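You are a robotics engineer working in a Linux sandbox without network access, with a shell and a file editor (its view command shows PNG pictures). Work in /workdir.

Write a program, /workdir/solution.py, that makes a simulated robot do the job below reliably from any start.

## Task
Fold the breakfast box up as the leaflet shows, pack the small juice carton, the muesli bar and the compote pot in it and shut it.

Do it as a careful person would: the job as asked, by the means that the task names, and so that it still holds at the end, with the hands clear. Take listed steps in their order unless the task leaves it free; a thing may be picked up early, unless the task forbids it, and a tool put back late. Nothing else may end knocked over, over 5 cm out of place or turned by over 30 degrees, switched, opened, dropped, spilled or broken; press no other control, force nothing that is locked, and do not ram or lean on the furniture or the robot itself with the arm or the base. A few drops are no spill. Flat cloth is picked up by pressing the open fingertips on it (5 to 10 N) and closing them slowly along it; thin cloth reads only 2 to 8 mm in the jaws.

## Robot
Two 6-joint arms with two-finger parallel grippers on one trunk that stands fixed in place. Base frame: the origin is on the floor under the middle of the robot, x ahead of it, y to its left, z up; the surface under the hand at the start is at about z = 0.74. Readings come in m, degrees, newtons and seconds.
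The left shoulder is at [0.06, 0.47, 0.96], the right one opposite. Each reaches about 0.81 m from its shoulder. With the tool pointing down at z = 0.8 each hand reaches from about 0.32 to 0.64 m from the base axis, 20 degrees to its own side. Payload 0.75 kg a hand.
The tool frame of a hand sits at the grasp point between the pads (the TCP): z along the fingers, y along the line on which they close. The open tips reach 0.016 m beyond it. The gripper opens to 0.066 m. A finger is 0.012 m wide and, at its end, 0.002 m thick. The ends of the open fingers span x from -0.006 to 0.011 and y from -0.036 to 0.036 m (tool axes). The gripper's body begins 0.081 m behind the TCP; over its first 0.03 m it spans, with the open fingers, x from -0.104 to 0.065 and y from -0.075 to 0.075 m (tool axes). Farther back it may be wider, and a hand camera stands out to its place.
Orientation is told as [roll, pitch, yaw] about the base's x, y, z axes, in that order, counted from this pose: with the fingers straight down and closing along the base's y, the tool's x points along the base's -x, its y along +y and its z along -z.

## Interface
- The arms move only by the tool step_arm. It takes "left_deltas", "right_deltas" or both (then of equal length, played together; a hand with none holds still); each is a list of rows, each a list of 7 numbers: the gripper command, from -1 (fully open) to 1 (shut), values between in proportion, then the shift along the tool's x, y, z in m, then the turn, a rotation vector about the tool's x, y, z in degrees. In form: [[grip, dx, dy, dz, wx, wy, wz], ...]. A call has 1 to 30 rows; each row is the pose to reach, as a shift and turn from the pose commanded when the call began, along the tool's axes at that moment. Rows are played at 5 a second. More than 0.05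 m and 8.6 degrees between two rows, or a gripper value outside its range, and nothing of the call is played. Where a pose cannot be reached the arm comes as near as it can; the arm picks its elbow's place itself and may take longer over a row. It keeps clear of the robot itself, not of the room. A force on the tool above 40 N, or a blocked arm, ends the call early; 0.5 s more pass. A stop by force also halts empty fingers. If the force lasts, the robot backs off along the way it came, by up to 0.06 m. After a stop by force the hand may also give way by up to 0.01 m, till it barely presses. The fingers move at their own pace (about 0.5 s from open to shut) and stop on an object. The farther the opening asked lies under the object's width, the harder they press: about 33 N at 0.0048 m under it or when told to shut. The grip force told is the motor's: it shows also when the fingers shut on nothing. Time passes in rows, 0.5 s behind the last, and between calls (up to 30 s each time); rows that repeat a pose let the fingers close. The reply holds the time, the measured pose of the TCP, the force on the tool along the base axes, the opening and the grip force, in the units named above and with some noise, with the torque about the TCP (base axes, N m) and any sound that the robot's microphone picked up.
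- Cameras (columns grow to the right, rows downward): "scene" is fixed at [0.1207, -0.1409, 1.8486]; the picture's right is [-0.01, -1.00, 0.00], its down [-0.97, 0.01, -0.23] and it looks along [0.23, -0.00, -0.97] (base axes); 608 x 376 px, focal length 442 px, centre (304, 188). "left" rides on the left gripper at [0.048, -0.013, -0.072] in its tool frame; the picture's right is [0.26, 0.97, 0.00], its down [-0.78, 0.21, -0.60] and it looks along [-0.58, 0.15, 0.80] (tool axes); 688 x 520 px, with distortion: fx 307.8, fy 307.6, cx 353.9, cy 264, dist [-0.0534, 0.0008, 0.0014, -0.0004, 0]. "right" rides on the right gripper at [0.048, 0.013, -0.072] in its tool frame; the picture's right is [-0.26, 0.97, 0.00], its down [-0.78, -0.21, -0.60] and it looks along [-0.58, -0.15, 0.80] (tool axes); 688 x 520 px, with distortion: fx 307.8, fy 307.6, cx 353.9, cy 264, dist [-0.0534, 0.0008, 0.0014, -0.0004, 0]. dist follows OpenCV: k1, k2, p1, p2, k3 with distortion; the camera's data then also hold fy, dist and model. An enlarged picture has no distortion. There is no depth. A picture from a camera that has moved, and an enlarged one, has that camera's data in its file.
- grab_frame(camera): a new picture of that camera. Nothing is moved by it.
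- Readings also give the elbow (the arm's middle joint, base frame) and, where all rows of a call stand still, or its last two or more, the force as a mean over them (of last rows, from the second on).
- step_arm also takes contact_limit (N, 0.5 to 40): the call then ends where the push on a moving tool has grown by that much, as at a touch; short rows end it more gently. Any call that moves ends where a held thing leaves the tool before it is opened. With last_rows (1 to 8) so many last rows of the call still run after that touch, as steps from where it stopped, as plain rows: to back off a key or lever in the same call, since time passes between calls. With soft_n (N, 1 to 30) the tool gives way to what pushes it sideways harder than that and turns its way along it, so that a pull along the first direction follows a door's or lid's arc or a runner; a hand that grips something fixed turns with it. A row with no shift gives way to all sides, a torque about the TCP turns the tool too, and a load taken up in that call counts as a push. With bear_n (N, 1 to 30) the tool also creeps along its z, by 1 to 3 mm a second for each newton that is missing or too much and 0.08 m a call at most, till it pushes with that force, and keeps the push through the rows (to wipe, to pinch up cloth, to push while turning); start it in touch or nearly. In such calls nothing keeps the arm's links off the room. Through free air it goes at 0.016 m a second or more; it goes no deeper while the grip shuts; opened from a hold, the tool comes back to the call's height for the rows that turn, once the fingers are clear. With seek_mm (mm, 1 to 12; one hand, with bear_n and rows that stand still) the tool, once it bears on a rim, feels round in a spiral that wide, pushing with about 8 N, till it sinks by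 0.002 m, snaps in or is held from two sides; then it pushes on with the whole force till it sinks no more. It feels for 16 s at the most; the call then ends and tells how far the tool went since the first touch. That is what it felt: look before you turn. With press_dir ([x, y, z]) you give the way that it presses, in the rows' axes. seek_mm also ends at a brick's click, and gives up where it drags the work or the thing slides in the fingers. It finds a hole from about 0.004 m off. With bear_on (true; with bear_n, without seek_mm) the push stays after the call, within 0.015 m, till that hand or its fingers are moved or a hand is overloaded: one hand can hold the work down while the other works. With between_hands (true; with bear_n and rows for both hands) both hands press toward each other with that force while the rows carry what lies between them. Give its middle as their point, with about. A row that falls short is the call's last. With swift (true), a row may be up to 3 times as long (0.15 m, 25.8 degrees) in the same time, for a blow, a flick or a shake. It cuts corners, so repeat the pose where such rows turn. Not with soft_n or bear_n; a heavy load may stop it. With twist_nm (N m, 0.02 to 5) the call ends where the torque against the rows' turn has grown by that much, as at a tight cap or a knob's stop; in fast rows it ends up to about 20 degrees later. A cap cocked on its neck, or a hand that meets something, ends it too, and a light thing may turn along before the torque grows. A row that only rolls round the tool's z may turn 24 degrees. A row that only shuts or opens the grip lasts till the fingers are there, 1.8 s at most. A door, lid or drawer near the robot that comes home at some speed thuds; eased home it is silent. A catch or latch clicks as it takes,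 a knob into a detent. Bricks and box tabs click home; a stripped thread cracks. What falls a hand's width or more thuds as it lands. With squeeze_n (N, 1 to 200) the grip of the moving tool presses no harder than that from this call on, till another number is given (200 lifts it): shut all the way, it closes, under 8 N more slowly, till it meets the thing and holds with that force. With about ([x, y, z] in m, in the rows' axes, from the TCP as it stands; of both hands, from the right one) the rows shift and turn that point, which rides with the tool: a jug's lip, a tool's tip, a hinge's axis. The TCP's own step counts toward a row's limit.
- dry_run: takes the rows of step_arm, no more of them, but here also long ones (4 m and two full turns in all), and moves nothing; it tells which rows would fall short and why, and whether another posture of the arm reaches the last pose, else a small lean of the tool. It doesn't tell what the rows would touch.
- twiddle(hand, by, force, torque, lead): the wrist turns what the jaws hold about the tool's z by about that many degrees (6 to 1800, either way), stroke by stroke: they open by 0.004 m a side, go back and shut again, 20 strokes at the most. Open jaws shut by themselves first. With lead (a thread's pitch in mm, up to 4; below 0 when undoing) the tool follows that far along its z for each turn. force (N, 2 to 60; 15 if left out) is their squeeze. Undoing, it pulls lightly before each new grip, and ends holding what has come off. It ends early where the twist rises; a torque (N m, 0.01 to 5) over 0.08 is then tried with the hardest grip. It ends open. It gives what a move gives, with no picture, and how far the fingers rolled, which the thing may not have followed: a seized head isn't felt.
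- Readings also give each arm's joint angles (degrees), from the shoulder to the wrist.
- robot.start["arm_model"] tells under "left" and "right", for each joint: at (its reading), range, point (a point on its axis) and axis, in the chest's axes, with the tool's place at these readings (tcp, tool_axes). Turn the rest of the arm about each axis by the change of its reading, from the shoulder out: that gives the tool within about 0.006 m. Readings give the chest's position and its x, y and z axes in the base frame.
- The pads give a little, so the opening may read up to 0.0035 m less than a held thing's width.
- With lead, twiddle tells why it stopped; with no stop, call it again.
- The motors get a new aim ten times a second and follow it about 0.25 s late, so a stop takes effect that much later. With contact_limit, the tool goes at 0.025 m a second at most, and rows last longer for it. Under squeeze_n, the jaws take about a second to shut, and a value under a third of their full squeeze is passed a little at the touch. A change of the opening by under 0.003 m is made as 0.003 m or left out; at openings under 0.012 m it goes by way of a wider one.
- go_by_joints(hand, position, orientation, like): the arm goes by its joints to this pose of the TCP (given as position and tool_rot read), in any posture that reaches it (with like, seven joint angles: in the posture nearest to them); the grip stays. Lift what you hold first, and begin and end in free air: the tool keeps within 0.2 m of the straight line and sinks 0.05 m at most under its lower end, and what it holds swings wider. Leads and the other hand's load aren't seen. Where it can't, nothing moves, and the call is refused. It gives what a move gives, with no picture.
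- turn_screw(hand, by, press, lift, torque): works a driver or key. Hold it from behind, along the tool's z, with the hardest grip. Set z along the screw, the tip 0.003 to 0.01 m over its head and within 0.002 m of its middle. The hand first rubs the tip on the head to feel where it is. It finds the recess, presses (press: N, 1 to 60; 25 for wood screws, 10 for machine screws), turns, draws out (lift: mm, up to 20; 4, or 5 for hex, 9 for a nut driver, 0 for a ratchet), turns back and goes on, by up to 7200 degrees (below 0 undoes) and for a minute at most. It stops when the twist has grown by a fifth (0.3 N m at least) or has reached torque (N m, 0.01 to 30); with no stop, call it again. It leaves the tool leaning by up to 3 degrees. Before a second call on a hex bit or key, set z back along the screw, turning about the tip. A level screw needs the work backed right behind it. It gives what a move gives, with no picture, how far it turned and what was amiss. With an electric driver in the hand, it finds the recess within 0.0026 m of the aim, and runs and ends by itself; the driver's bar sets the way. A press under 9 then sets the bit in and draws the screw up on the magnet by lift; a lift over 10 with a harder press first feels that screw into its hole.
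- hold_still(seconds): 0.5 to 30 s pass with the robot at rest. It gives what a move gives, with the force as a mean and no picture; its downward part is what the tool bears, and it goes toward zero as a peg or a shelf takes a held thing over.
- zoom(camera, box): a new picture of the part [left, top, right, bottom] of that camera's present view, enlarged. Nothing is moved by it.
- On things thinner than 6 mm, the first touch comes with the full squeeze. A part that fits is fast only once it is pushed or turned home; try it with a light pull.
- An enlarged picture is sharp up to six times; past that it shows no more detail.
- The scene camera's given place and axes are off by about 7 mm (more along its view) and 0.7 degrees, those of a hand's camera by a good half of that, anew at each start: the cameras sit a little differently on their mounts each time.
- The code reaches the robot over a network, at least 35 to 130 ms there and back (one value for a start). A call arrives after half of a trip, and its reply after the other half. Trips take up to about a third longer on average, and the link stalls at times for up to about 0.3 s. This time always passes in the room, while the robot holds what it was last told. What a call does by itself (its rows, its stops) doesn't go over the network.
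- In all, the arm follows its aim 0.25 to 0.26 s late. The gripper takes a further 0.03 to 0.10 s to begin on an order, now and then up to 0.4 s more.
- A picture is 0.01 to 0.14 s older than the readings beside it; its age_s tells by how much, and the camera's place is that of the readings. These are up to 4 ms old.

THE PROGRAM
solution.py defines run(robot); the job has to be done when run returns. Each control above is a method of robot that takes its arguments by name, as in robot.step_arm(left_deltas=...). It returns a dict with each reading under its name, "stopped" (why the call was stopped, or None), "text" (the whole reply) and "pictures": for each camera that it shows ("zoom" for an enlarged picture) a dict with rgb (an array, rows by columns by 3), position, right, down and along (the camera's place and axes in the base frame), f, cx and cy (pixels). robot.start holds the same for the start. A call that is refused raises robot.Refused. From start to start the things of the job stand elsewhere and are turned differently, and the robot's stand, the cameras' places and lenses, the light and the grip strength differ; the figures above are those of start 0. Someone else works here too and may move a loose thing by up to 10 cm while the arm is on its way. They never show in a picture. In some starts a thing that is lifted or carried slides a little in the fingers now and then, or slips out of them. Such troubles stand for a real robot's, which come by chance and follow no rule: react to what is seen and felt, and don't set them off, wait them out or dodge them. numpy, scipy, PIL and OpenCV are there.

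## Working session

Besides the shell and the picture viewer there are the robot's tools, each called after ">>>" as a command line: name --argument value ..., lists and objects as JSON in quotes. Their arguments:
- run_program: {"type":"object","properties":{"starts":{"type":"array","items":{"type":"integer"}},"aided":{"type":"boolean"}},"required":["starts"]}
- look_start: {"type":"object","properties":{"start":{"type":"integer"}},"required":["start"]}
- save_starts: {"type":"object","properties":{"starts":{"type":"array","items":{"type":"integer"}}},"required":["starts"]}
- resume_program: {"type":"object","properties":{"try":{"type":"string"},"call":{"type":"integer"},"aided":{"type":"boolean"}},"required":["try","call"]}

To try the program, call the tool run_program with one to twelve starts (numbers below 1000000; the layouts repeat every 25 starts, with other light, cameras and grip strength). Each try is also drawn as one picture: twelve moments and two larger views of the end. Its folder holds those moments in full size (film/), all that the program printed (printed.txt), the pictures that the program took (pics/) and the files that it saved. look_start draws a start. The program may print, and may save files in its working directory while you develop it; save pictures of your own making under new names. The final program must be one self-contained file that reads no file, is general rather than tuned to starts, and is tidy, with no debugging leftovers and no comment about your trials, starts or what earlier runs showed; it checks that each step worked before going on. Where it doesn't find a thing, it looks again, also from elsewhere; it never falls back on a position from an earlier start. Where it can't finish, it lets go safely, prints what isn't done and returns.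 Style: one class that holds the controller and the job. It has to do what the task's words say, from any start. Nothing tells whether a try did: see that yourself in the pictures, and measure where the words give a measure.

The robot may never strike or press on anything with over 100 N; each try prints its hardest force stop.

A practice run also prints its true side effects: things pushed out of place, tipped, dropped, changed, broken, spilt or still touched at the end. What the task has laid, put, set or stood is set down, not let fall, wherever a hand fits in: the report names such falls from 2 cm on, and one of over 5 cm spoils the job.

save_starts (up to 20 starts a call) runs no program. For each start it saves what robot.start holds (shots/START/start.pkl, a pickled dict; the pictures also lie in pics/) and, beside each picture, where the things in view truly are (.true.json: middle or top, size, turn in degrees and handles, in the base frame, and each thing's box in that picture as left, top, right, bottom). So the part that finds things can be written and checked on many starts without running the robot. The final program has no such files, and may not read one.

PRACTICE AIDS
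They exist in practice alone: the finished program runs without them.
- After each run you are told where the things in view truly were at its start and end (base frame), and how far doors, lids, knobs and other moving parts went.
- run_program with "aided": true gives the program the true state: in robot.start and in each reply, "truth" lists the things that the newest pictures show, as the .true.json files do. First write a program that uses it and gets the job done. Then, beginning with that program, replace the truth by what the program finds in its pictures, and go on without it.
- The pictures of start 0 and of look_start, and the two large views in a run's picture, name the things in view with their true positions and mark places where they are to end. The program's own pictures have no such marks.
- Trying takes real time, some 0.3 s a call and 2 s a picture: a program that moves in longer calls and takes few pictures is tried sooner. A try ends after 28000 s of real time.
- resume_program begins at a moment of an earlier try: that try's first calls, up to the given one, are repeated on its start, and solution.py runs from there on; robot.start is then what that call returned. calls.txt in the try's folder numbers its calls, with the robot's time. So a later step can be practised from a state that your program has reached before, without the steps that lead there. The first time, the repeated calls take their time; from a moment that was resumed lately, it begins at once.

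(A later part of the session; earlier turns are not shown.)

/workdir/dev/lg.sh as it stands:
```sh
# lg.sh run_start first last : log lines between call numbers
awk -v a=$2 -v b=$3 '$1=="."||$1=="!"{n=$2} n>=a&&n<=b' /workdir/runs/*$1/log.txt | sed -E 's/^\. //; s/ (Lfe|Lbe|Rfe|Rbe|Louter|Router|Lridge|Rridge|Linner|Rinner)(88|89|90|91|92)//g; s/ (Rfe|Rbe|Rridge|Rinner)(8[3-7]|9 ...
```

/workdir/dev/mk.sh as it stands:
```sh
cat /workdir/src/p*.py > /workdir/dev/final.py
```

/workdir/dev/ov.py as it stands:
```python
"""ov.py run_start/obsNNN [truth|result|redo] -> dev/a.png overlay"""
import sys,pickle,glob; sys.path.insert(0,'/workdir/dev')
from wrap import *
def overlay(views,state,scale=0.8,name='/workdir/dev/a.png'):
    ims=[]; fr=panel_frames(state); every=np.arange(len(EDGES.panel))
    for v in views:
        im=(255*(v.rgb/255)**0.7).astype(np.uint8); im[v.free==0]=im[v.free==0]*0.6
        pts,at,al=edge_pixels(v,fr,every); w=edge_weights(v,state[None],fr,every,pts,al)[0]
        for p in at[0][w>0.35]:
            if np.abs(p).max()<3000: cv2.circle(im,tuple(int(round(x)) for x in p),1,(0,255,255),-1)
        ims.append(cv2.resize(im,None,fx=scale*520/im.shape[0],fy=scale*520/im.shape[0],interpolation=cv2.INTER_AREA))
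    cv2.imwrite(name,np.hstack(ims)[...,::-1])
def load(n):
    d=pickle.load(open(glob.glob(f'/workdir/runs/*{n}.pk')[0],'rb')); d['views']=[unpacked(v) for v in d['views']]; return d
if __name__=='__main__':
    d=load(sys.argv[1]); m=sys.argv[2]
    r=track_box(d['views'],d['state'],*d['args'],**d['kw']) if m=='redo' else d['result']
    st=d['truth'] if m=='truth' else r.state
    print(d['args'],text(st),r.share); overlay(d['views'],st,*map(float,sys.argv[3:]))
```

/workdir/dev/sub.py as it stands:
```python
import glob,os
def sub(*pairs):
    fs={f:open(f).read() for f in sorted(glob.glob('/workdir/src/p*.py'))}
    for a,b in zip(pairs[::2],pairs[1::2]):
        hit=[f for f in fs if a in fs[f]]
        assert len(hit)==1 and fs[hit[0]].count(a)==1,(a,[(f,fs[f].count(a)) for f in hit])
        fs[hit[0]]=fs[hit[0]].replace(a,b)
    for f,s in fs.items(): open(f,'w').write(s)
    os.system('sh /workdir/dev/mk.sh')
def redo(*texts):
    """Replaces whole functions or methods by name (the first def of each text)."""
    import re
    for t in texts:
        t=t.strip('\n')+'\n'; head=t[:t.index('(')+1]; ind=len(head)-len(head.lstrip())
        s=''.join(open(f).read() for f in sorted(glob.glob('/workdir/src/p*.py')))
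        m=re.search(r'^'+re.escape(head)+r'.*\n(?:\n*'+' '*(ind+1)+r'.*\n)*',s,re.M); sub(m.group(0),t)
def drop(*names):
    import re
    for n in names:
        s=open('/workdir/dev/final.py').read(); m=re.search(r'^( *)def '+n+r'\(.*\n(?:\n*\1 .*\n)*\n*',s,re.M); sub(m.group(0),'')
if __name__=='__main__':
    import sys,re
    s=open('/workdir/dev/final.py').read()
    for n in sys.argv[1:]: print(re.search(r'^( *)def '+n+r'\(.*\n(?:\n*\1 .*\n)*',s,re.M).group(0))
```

View /workdir/runs/080_start104/film.png

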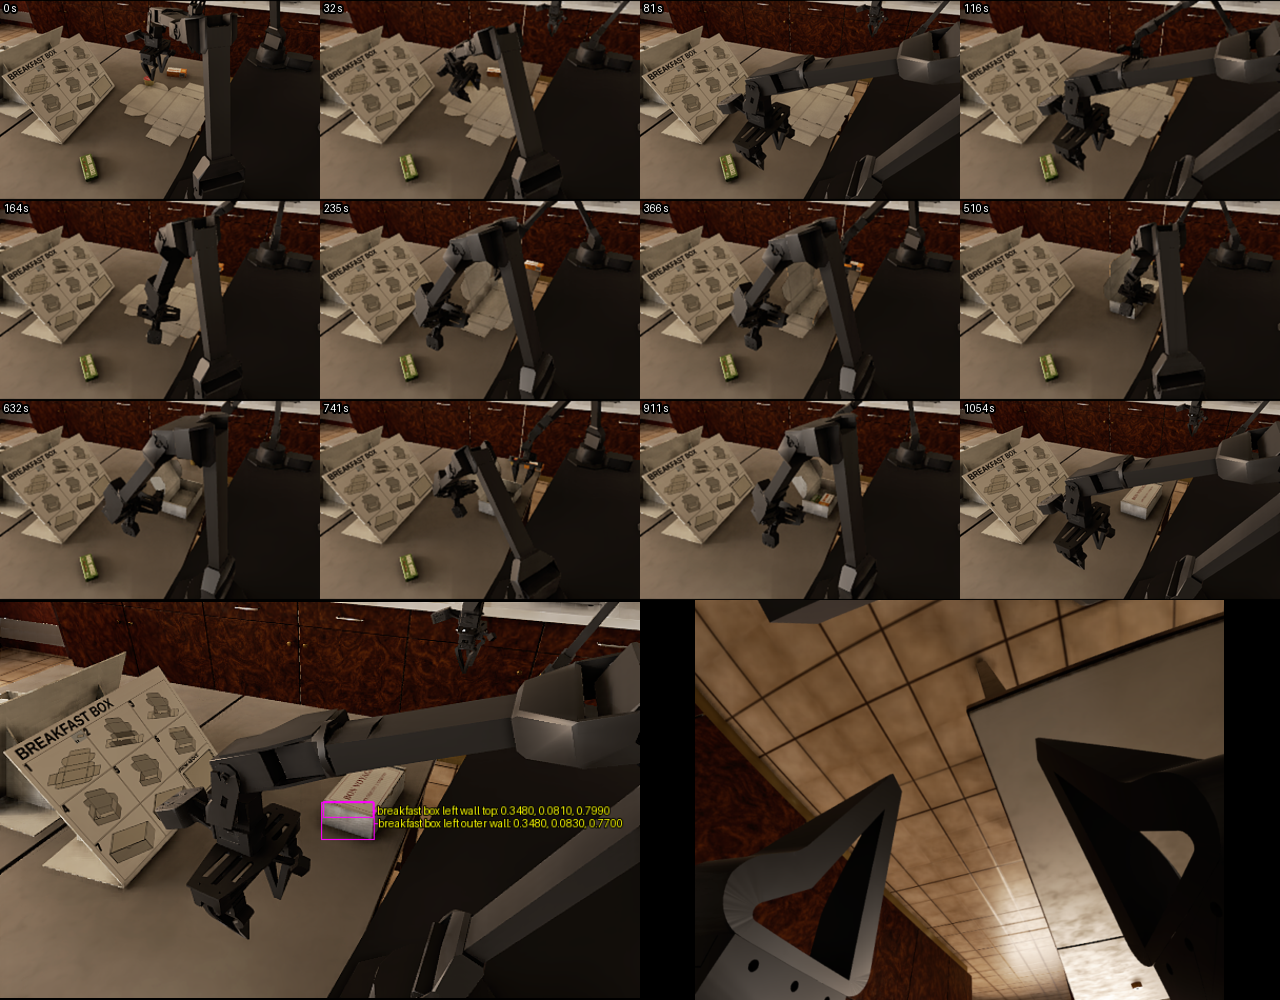

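```bash
cd /workdir; sh dev/lg.sh 080_start125 132 175 | cut -c1-220; sh dev/lg.sh 080_start130 396 450 | cut -c1-200;  cd dev; python ov.py 080_start130/obs042 truth
```

```text
132 let_go:4 R(118,352,97)e(1,0,-3)F(-1,3,-6)w66/0
#4 align_blank  try 0 call 132 t 176
O 18 (291,-201,-116)  share 0.63 u0.3 err (0,0,0)
136 pin:2 L(-134,28,47)e(1,-2,2)F(-7,-14,4)
137 pin:3 L(-135,32,14)e(0,2,3)F(-6,-12,5)
138 settle:9 L(-136,32,11)e(-1,2,0)F(0,3,3)
139 settle:9 L(-135,28,10)e(0,-2,-2)F(0,0,3)
140 settle:9 L(-136,29,10)e(-1,-1,-2)F(-3,-4,3)
141 pin:5 L(-136,30,4)e(-1,0,-1)F(-2,-1,13)
142 pin:2 R(136,30,46)e(1,0,0)F(-4,7,-6)
143 pin:3 R(137,30,9)e(2,0,-2)F(4,-5,6)
144 settle:9 R(136,28,10)e(1,-2,-2)F(1,-2,-8)
145 settle:9 R(135,30,12)e(0,0,1)F(0,-1,-8)
146 pin:5 R(136,29,4)e(1,-1,-1)F(4,-6,6)
147 align_blank:18 L(-301,-149,5)e(-3,-5,-1)F(3,7,0) R(-54,-24,2)e(3,-2,-3)F(8,-3,4) x222 y4 yaw-112
148 align_blank:20 L(-302,-151,5)e(-1,-2,0)F(3,7,-8) R(-53,-25,2)e(0,-1,-1)F(-7,4,-1) y6
149 align_blank:20 L(-304,-155,44)e(-1,-4,-1)F(4,6,-7) R(-55,-26,46)e(-1,-1,4)F(-9,3,-8)
O 19 (220,9,-111)  share 0.16 u0.3 err (48,-21,0) BAD x+48 y-21
O 20 (220,9,-111)  share 0.54 u0.2 err (-1,-1,0)
#4 align_blank  try 1 call 153 t 203
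O 21 (220,9,-111) tuck3 share 0.54 u0.2 err (-1,-1,0)
157 pin:2 L(-136,30,46)e(-1,0,-1)F(-3,-5,4) tuck3
158 pin:3 L(-134,29,12)e(1,-1,0)F(-3,-5,6)
159 pin:5 L(-135,28,5)e(0,-2,-1)F(-4,-7,16)
160 pin:2 R(130,88,46)e(2,0,0)F(7,-3,4)
161 pin:3 R(129,89,11)e(1,1,0)F(6,-2,5)
162 pin:5 R(131,88,3)e(3,0,-2)F(6,-2,13)
163 align_blank:18 L(-142,36,5)e(-7,2,-1)F(-4,-4,13) R(87,179,3)e(1,-8,-2)F(14,-11,22) x268 y-6 yaw-95
164 align_blank:20 L(-142,36,6)e(0,0,0)F(0,-1,8) R(87,180,4)e(-1,1,0)F(-9,5,-4)
165 align_blank:20 L(-144,34,45)e(-2,-2,0)F(3,6,-8) R(89,179,41)e(3,-1,-3)F(0,-2,-7)
O 22 (268,-3,-95)  share 0.53 u0.2 err (-1,-1,1)
#5 fold_wall back try 0 call 169 t 227
171 pry_ear:5 R(130,79,34)e(0,-3,2)F(7,-6,3)w66/0
172 pry_ear:6 R(129,81,9)e(0,-1,2)F(1,-1,4)w66/0
173 settle:9 R(129,81,7)e(0,-1,-1)F(4,-3,3)w66/0
174 pry_ear:8 R(131,80,0)e(2,-2,-3)F(2,-1,23)w66/0
175 pry_ear:9grip R(132,81,0)e(3,-1,-3)F(9,-6,22)w55/15 y-9
399 hold_lid:5 L(-176,56,137)e(-1,0,-2)F(-4,-8,3)w50/0 tuck-6
400 hold_lid:6 L(-74,57,103)e(-2,0,-1)F(-6,-7,5)w50/0
401 hold_lid:7grip L(-73,58,103)e(-1,1,-1)F(-6,-6,4)w1.1/21
402 hold_lid:11 L(-73,101,77)e(-1,1,1)F(-6,-12,4)w1.1/21 lid-63
404 hold_lid:11 L(-73,84,95)e(-1,1,-1)F(5,9,-1)w1.1/21 lid-33
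406 let_go:1 R(39,-60,33)e(0,0,0)F(5,-5,3)w1.1/21
407 let_go:2grip R(39,-60,33)e(0,0,0)F(-2,1,0)w40/0
408 let_go:4 R(65,-60,80)e(0,0,-2)F(-7,6,-6)w40/0
O 41 (360,-21,-90) front90 back89 lid-33 share 0.47 u1.1 err (-1,4,1) BAD y+4
413 bend_tuck:9 R(128,161,186)e(0,-1,-1)F(5,-19,0)
414 bend_tuck:10 R(30,88,159)e(2,8,7)F(0,5,7) x349 y-14 yaw-95 lid-35 tuck120
415 bend_tuck:11 R(30,134,195)e(2,1,0)F(10,-16,-1) lid-29 tuck61
416 bend_tuck:12 R(182,137,193)e(3,3,-2)F(-4,16,-3)
O 42 (345,-18,-93) front90 back90 lid-28 tuck61 share 0.29 u0.7 err (2,5,0) BAD y+5
O 43 (345,-18,-93) front90 back90 lid-28 tuck61 share 0.26 u0.6 err (1,6,0) BAD y+6 lid-6
O 44 (345,-18,-93) front90 back90 lid-27 tuck61 share 0.24 u0.8 err (-2,5,2) BAD y+5 tuck-9
O 45 (345,-18,-93) front90 back90 lid-27 tuck61 share 0.29 u1.1 err (2,7,1) BAD y+7
429 bend_wings:10 R(167,134,78)e(1,0,-1)F(3,-10,5)w66/0
430 bend_wings:12 R(71,97,108)e(7,7,-2)F(6,-10,3)w5/22 x359 y-12 lid-32 Rwing172
431 bend_wings:7grip L(-72,94,97)e(-2,2,1)F(3,10,-5)w30/0 x357 y-6
432 bend_wings:8 L(-167,132,80)e(-1,-2,1)F(-3,-13,4)w66/0
433 bend_wings:12 L(-71,94,109)e(-7,5,0)F(-5,-8,4)w5/21 Lwing172
434 bend_wings:16 R(112,82,112)e(0,-1,-2)F(-6,11,-8)w27/0 x351 y-15 Rwing102
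435 bend_wings:18 R(187,83,112)e(2,0,-1)F(-3,10,-8)w27/0
436 pin:2 R(87,-32,99)e(-1,0,-1)F(6,-5,3)
437 pin:3 R(88,-31,64)e(0,1,-2)F(1,-1,4)
438 settle:9 R(87,-32,65)e(-1,0,-1)F(-6,6,-8)
439 pin:5 R(89,-33,57)e(1,-1,-3)F(2,-2,14) yaw-91
440 bend_wings:16 L(-113,82,111)e(-1,0,-2)F(6,11,-8)w27/0 lid-35 Lwing103
441 bend_wings:18 L(-186,83,114)e(-1,0,0)F(4,12,-7)w27/0
442 let_go:1 R(88,-34,58)e(-1,0,1)F(-2,2,4)
443 let_go:2grip R(88,-34,58)e(-1,0,1)F(-2,2,4)
444 let_go:4 R(129,-41,95)e(0,0,1)F(-5,6,-7) x349 y-18
O 46 (346,-21,-91) front91 back90 lid-35 tuck61 Lwing103 Rwing102 share 0.54 u2.0 err (0,4,0) BAD y+4 ?lid
#16 place_box  try 0 call 448 t 744
449 place_box:5 R(24,-56,85)e(-1,2,0)F(9,-4,2)w22/0
450 place_box:6 R(6,-58,44)e(1,0,0)F(8,-5,3)w22/0
({'lid': (-44, -22), 'tuck': (0, 76)}, 20) (348,-15,-93) front90 back90 lid-28 tuck61 Lfe90 Lbe90 Louter90 Lridge88 Linner92 Rfe88 Rbe88 Router90 Rridge90 Rinner90 0.28741041200240025
```

View /workdir/dev/a.png

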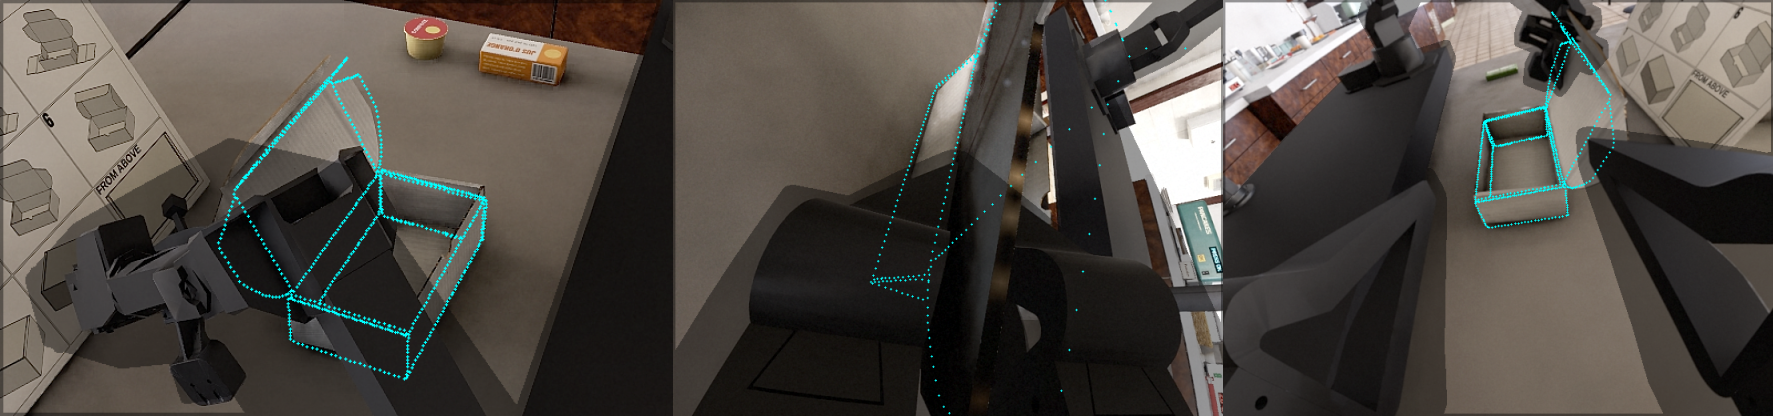

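```bash
cd /workdir/dev; cat > mv.py <<'EOF'
import pickle,glob,sys,numpy as np
for f in sorted(sum((glob.glob(f'/workdir/runs/{g}/film.pk') for g in sys.argv[1:]),[])):
    _,film=pickle.load(open(f,'rb')); last={}
    for c,T,H,G in film:
        for n,g in G.items():
            if not g: continue
            p=np.array(g['centre'])
            if n in last and np.linalg.norm(p-last[n][0])>0.012:
                near=min(np.linalg.norm(h[0]-q) for cc,_,HH,_ in film if last[n][1]<=cc<=g['when'] for h in HH.values() for q in (p,last[n][0])) if any(last[n][1]<=cc<=g['when'] for cc,*_ in film) else 0
                if near>0.045: print(f[14:-8],n,'calls',last[n][1],g['when'],last[n][0],'->',p,round(near,3))
            last[n]=(p,g['when'])
EOF
python mv.py '07[3689]*' '080*'; cd ..; sh dev/lg.sh 080_start116 431 452 | cut -c1-200
```

```text
073_start12 pot calls 584 585 [ 0.362 -0.069  0.759] -> [ 0.381 -0.067  0.759] 0.091
073_start12 pot calls 585 586 [ 0.381 -0.067  0.759] -> [ 0.397 -0.063  0.759] 0.091
073_start12 bar calls 616 617 [0.398 0.022 0.751] -> [0.41  0.038 0.751] 0.091
073_start12 juice calls 616 617 [0.341 0.005 0.758] -> [0.356 0.012 0.758] 0.085
073_start12 pot calls 616 617 [ 0.397 -0.062  0.759] -> [ 0.421 -0.046  0.759] 0.09
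073_start23 pot calls 552 553 [ 0.366 -0.071  0.759] -> [ 0.379 -0.072  0.759] 0.094
073_start23 pot calls 554 555 [ 0.379 -0.072  0.759] -> [ 0.391 -0.066  0.759] 0.091
073_start23 juice calls 582 583 [0.336 0.007 0.758] -> [0.348 0.006 0.758] 0.085
073_start23 pot calls 582 583 [ 0.39  -0.066  0.759] -> [ 0.411 -0.059  0.759] 0.095
073_start7 juice calls 530 533 [ 0.458 -0.487  0.756] -> [ 0.455 -0.501  0.757] 0.049
073_start7 juice calls 533 536 [ 0.455 -0.501  0.757] -> [ 0.436 -0.582  0.756] 0.047
076_start36 pot calls 95 98 [ 0.565 -0.237  0.758] -> [ 0.524 -0.289  0.757] 0.047
078_start28 pot calls 84 87 [ 0.631 -0.338  0.758] -> [ 0.673 -0.4    0.757] 0.049
078_start47 juice calls 433 436 [ 0.334 -0.46   0.756] -> [ 0.346 -0.445  0.756] 0.045
078_start47 juice calls 436 439 [ 0.346 -0.445  0.756] -> [ 0.381 -0.401  0.756] 0.046
078_start56 bar calls 490 491 [0.392 0.014 0.754] -> [0.391 0.011 0.786] 0.06
078_start56 bar calls 506 507 [0.391 0.012 0.786] -> [0.389 0.012 0.859] 0.06
078_start56 bar calls 507 508 [0.389 0.012 0.859] -> [ 0.325 -0.396  0.866] 0.06
078_start56 bar calls 508 509 [ 0.325 -0.396  0.866] -> [ 0.335 -0.394  0.766] 0.066
079_start107 bar calls 513 514 [ 0.384 -0.005  0.751] -> [0.388 0.01  0.751] 0.092
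079_start107 juice calls 513 514 [ 0.333 -0.004  0.758] -> [0.337 0.012 0.758] 0.046
079_start107 pot calls 513 514 [ 0.362 -0.09   0.759] -> [ 0.364 -0.074  0.759] 0.081
079_start112 bar calls 549 550 [0.382 0.003 0.751] -> [0.387 0.015 0.751] 0.091
079_start112 juice calls 549 550 [0.33  0.009 0.758] -> [0.335 0.022 0.758] 0.049
079_start112 pot calls 549 550 [ 0.362 -0.079  0.759] -> [ 0.364 -0.067  0.759] 0.078
080_start104 bar calls 621 622 [0.381 0.004 0.751] -> [0.39  0.016 0.751] 0.089
080_start104 pot calls 621 622 [ 0.359 -0.087  0.759] -> [ 0.363 -0.074  0.759] 0.08
080_start116 juice calls 435 438 [ 0.452 -0.465  0.756] -> [ 0.394 -0.534  0.756] 0.05
#18 pack juice try 0 call 431 t 703
A 39 right juice 0.89 (462,-460) ('err', '(8,3)', 1, 0.74, 0)
A 40 right juice 0.32 (421,-531) ('err', '(27,3)', 0, 0.74, 0)
X RuntimeError the juice is not where it was seen ['pack:1247', 'pick_up:1176']
438 let_go:1 L(-250,-6,133)e(0,-1,-1)F(0,6,-4)w47/0
439 let_go:2grip L(-251,-5,132)e(0,0,-1)F(0,6,-4)w62/0
440 let_go:4 L(-312,-5,167)e(-1,1,-1)F(1,1,-7)w62/0
441 withdraw:10 L(-313,-5,190)e(-1,0,-2)F(0,1,-7)w62/0
443 let_go:1 R(448,113,66)e(0,-1,1)F(1,-10,2)w66/0
444 let_go:2grip R(448,114,66)e(0,-1,1)F(0,-10,2)w66/0
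445 let_go:4 R(448,113,136)e(0,0,0)F(0,0,-6)w66/0
446 withdraw:10 R(448,113,160)e(0,0,-1)F(-1,1,-6)w66/0
#18 pack juice try 1 call 447 t 722
A 41 scene juice 0.63 (401,-528) ('err', '(7,6)', 2, 0.74, 0)
A 42 right juice 0.89 (404,-531) ('err', '(10,3)', 0, 0.74, 0)
```

```bash
cd /workdir && python dev/sub.py hold_lid observe_held_lid bend_tuck stand_by 2>&1 | head -200; grep -n "observe_held_lid" src/*.py
```

```text
    def hold_lid(self):
        """The left hand pinches the lid and bends it back, out of the way of the packing."""
        hand = "left"
        self.hold_front("right")
        lid = self.angle("back") + self.angle("lid") - 90
        self.travel(hand, *self.by_lid(hand, lid, 175, 80, 25, 50))
        self.move(hand, self.by_lid(hand, lid, 72, 45, 25, 50), step=15)
        self.grip(hand, 0)
        self.check_pinch(hand)
        self.holds[hand] = "lid"
        for stages in (np.linspace(lid, -68, 5), (-60, -45, LID_BACK)):
            self.move(hand, *[self.by_lid(hand, angle, 72, 45, 0, 0) for angle in stages], step=12)
            self.wait(2)
        self.box[STATE.index("lid")] = LID_BACK
        self.let_go("right")
        self.observe_held_lid()

    def observe_held_lid(self):
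        self.stand_by("right", high=True)
        self.observe({"lid": (LID_BACK - 10, LID_BACK + 12), "tuck": TUCK_RANGE}, shift=20)

    def bend_tuck(self):
        """Bends the tuck flap so that it still springs outward; that is what keeps the lid shut."""
        hand = "right"

        def on_tuck(angle):
            return self.by_lid(hand, LID_BACK, 28, 114.6 + 42 * cos(angle), 42 * sin(angle), 0, 45,
                               np.interp(angle, [0, 50], [0.8, 0]))

        sweep = [on_tuck(angle) for angle in np.linspace(self.angle("tuck") - 35, 127 + 7 * self.tries, 10)]
        self.travel(hand, sweep[0][0] + self.vector(hand, 0.1, 0, 0.02), *sweep[0][1:])
        self.move(hand, *sweep, step=12)
        self.move(hand, *map(on_tuck, (80, 60, 40, 20)), step=8)
        self.shift(hand, self.vector(hand, 150, 0, 0))
        self.box[STATE.index("tuck")] = 60
        self.observe_held_lid()

    def stand_by(self, *hands, high=False):
        """Takes the hands to the box's sides, from where their cameras see it; from high up, its open lid too."""
        height, pitch, gap = (0.22, 12, OPEN) if high else (0.135, 30, None)
        middle = np.r_[np.clip(self.box[:2] / 1000, (0.33, -0.15), (0.42, 0.15)), TABLE + height]
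        self.play({hand: self.detour(hand, middle - [0, 0.25 * SIDE[hand], 0],
                                     about(2, -90 - self.box[2]) @ self.tool(hand, 0, pitch), gap) for hand in hands})

src/p4_job.py:460:        self.observe_held_lid()
src/p4_job.py:462:    def observe_held_lid(self):
src/p4_job.py:480:        self.observe_held_lid()
```

```bash
cd /workdir && cat dev/sub.py && cat dev/mk.sh && wc -l src/*.py
```

```text
import glob,os
def sub(*pairs):
    fs={f:open(f).read() for f in sorted(glob.glob('/workdir/src/p*.py'))}
    for a,b in zip(pairs[::2],pairs[1::2]):
        hit=[f for f in fs if a in fs[f]]
        assert len(hit)==1 and fs[hit[0]].count(a)==1,(a,[(f,fs[f].count(a)) for f in hit])
        fs[hit[0]]=fs[hit[0]].replace(a,b)
    for f,s in fs.items(): open(f,'w').write(s)
    os.system('sh /workdir/dev/mk.sh')
def redo(*texts):
    """Replaces whole functions or methods by name (the first def of each text)."""
    import re
    for t in texts:
        t=t.strip('\n')+'\n'; head=t[:t.index('(')+1]; ind=len(head)-len(head.lstrip())
        s=''.join(open(f).read() for f in sorted(glob.glob('/workdir/src/p*.py')))
        m=re.search(r'^'+re.escape(head)+r'.*\n(?:\n*'+' '*(ind+1)+r'.*\n)*',s,re.M); sub(m.group(0),t)
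def drop(*names):
    import re
    for n in names:
        s=open('/workdir/dev/final.py').read(); m=re.search(r'^( *)def '+n+r'\(.*\n(?:\n*\1 .*\n)*\n*',s,re.M); sub(m.group(0),'')
if __name__=='__main__':
    import sys,re
    s=open('/workdir/dev/final.py').read()
    for n in sys.argv[1:]: print(re.search(r'^( *)def '+n+r'\(.*\n(?:\n*\1 .*\n)*',s,re.M).group(0))
cat /workdir/src/p*.py > /workdir/dev/final.py
  309 src/p1_geometry.py
  367 src/p2_vision.py
  448 src/p3_control.py
  680 src/p4_job.py
 1804 total
```

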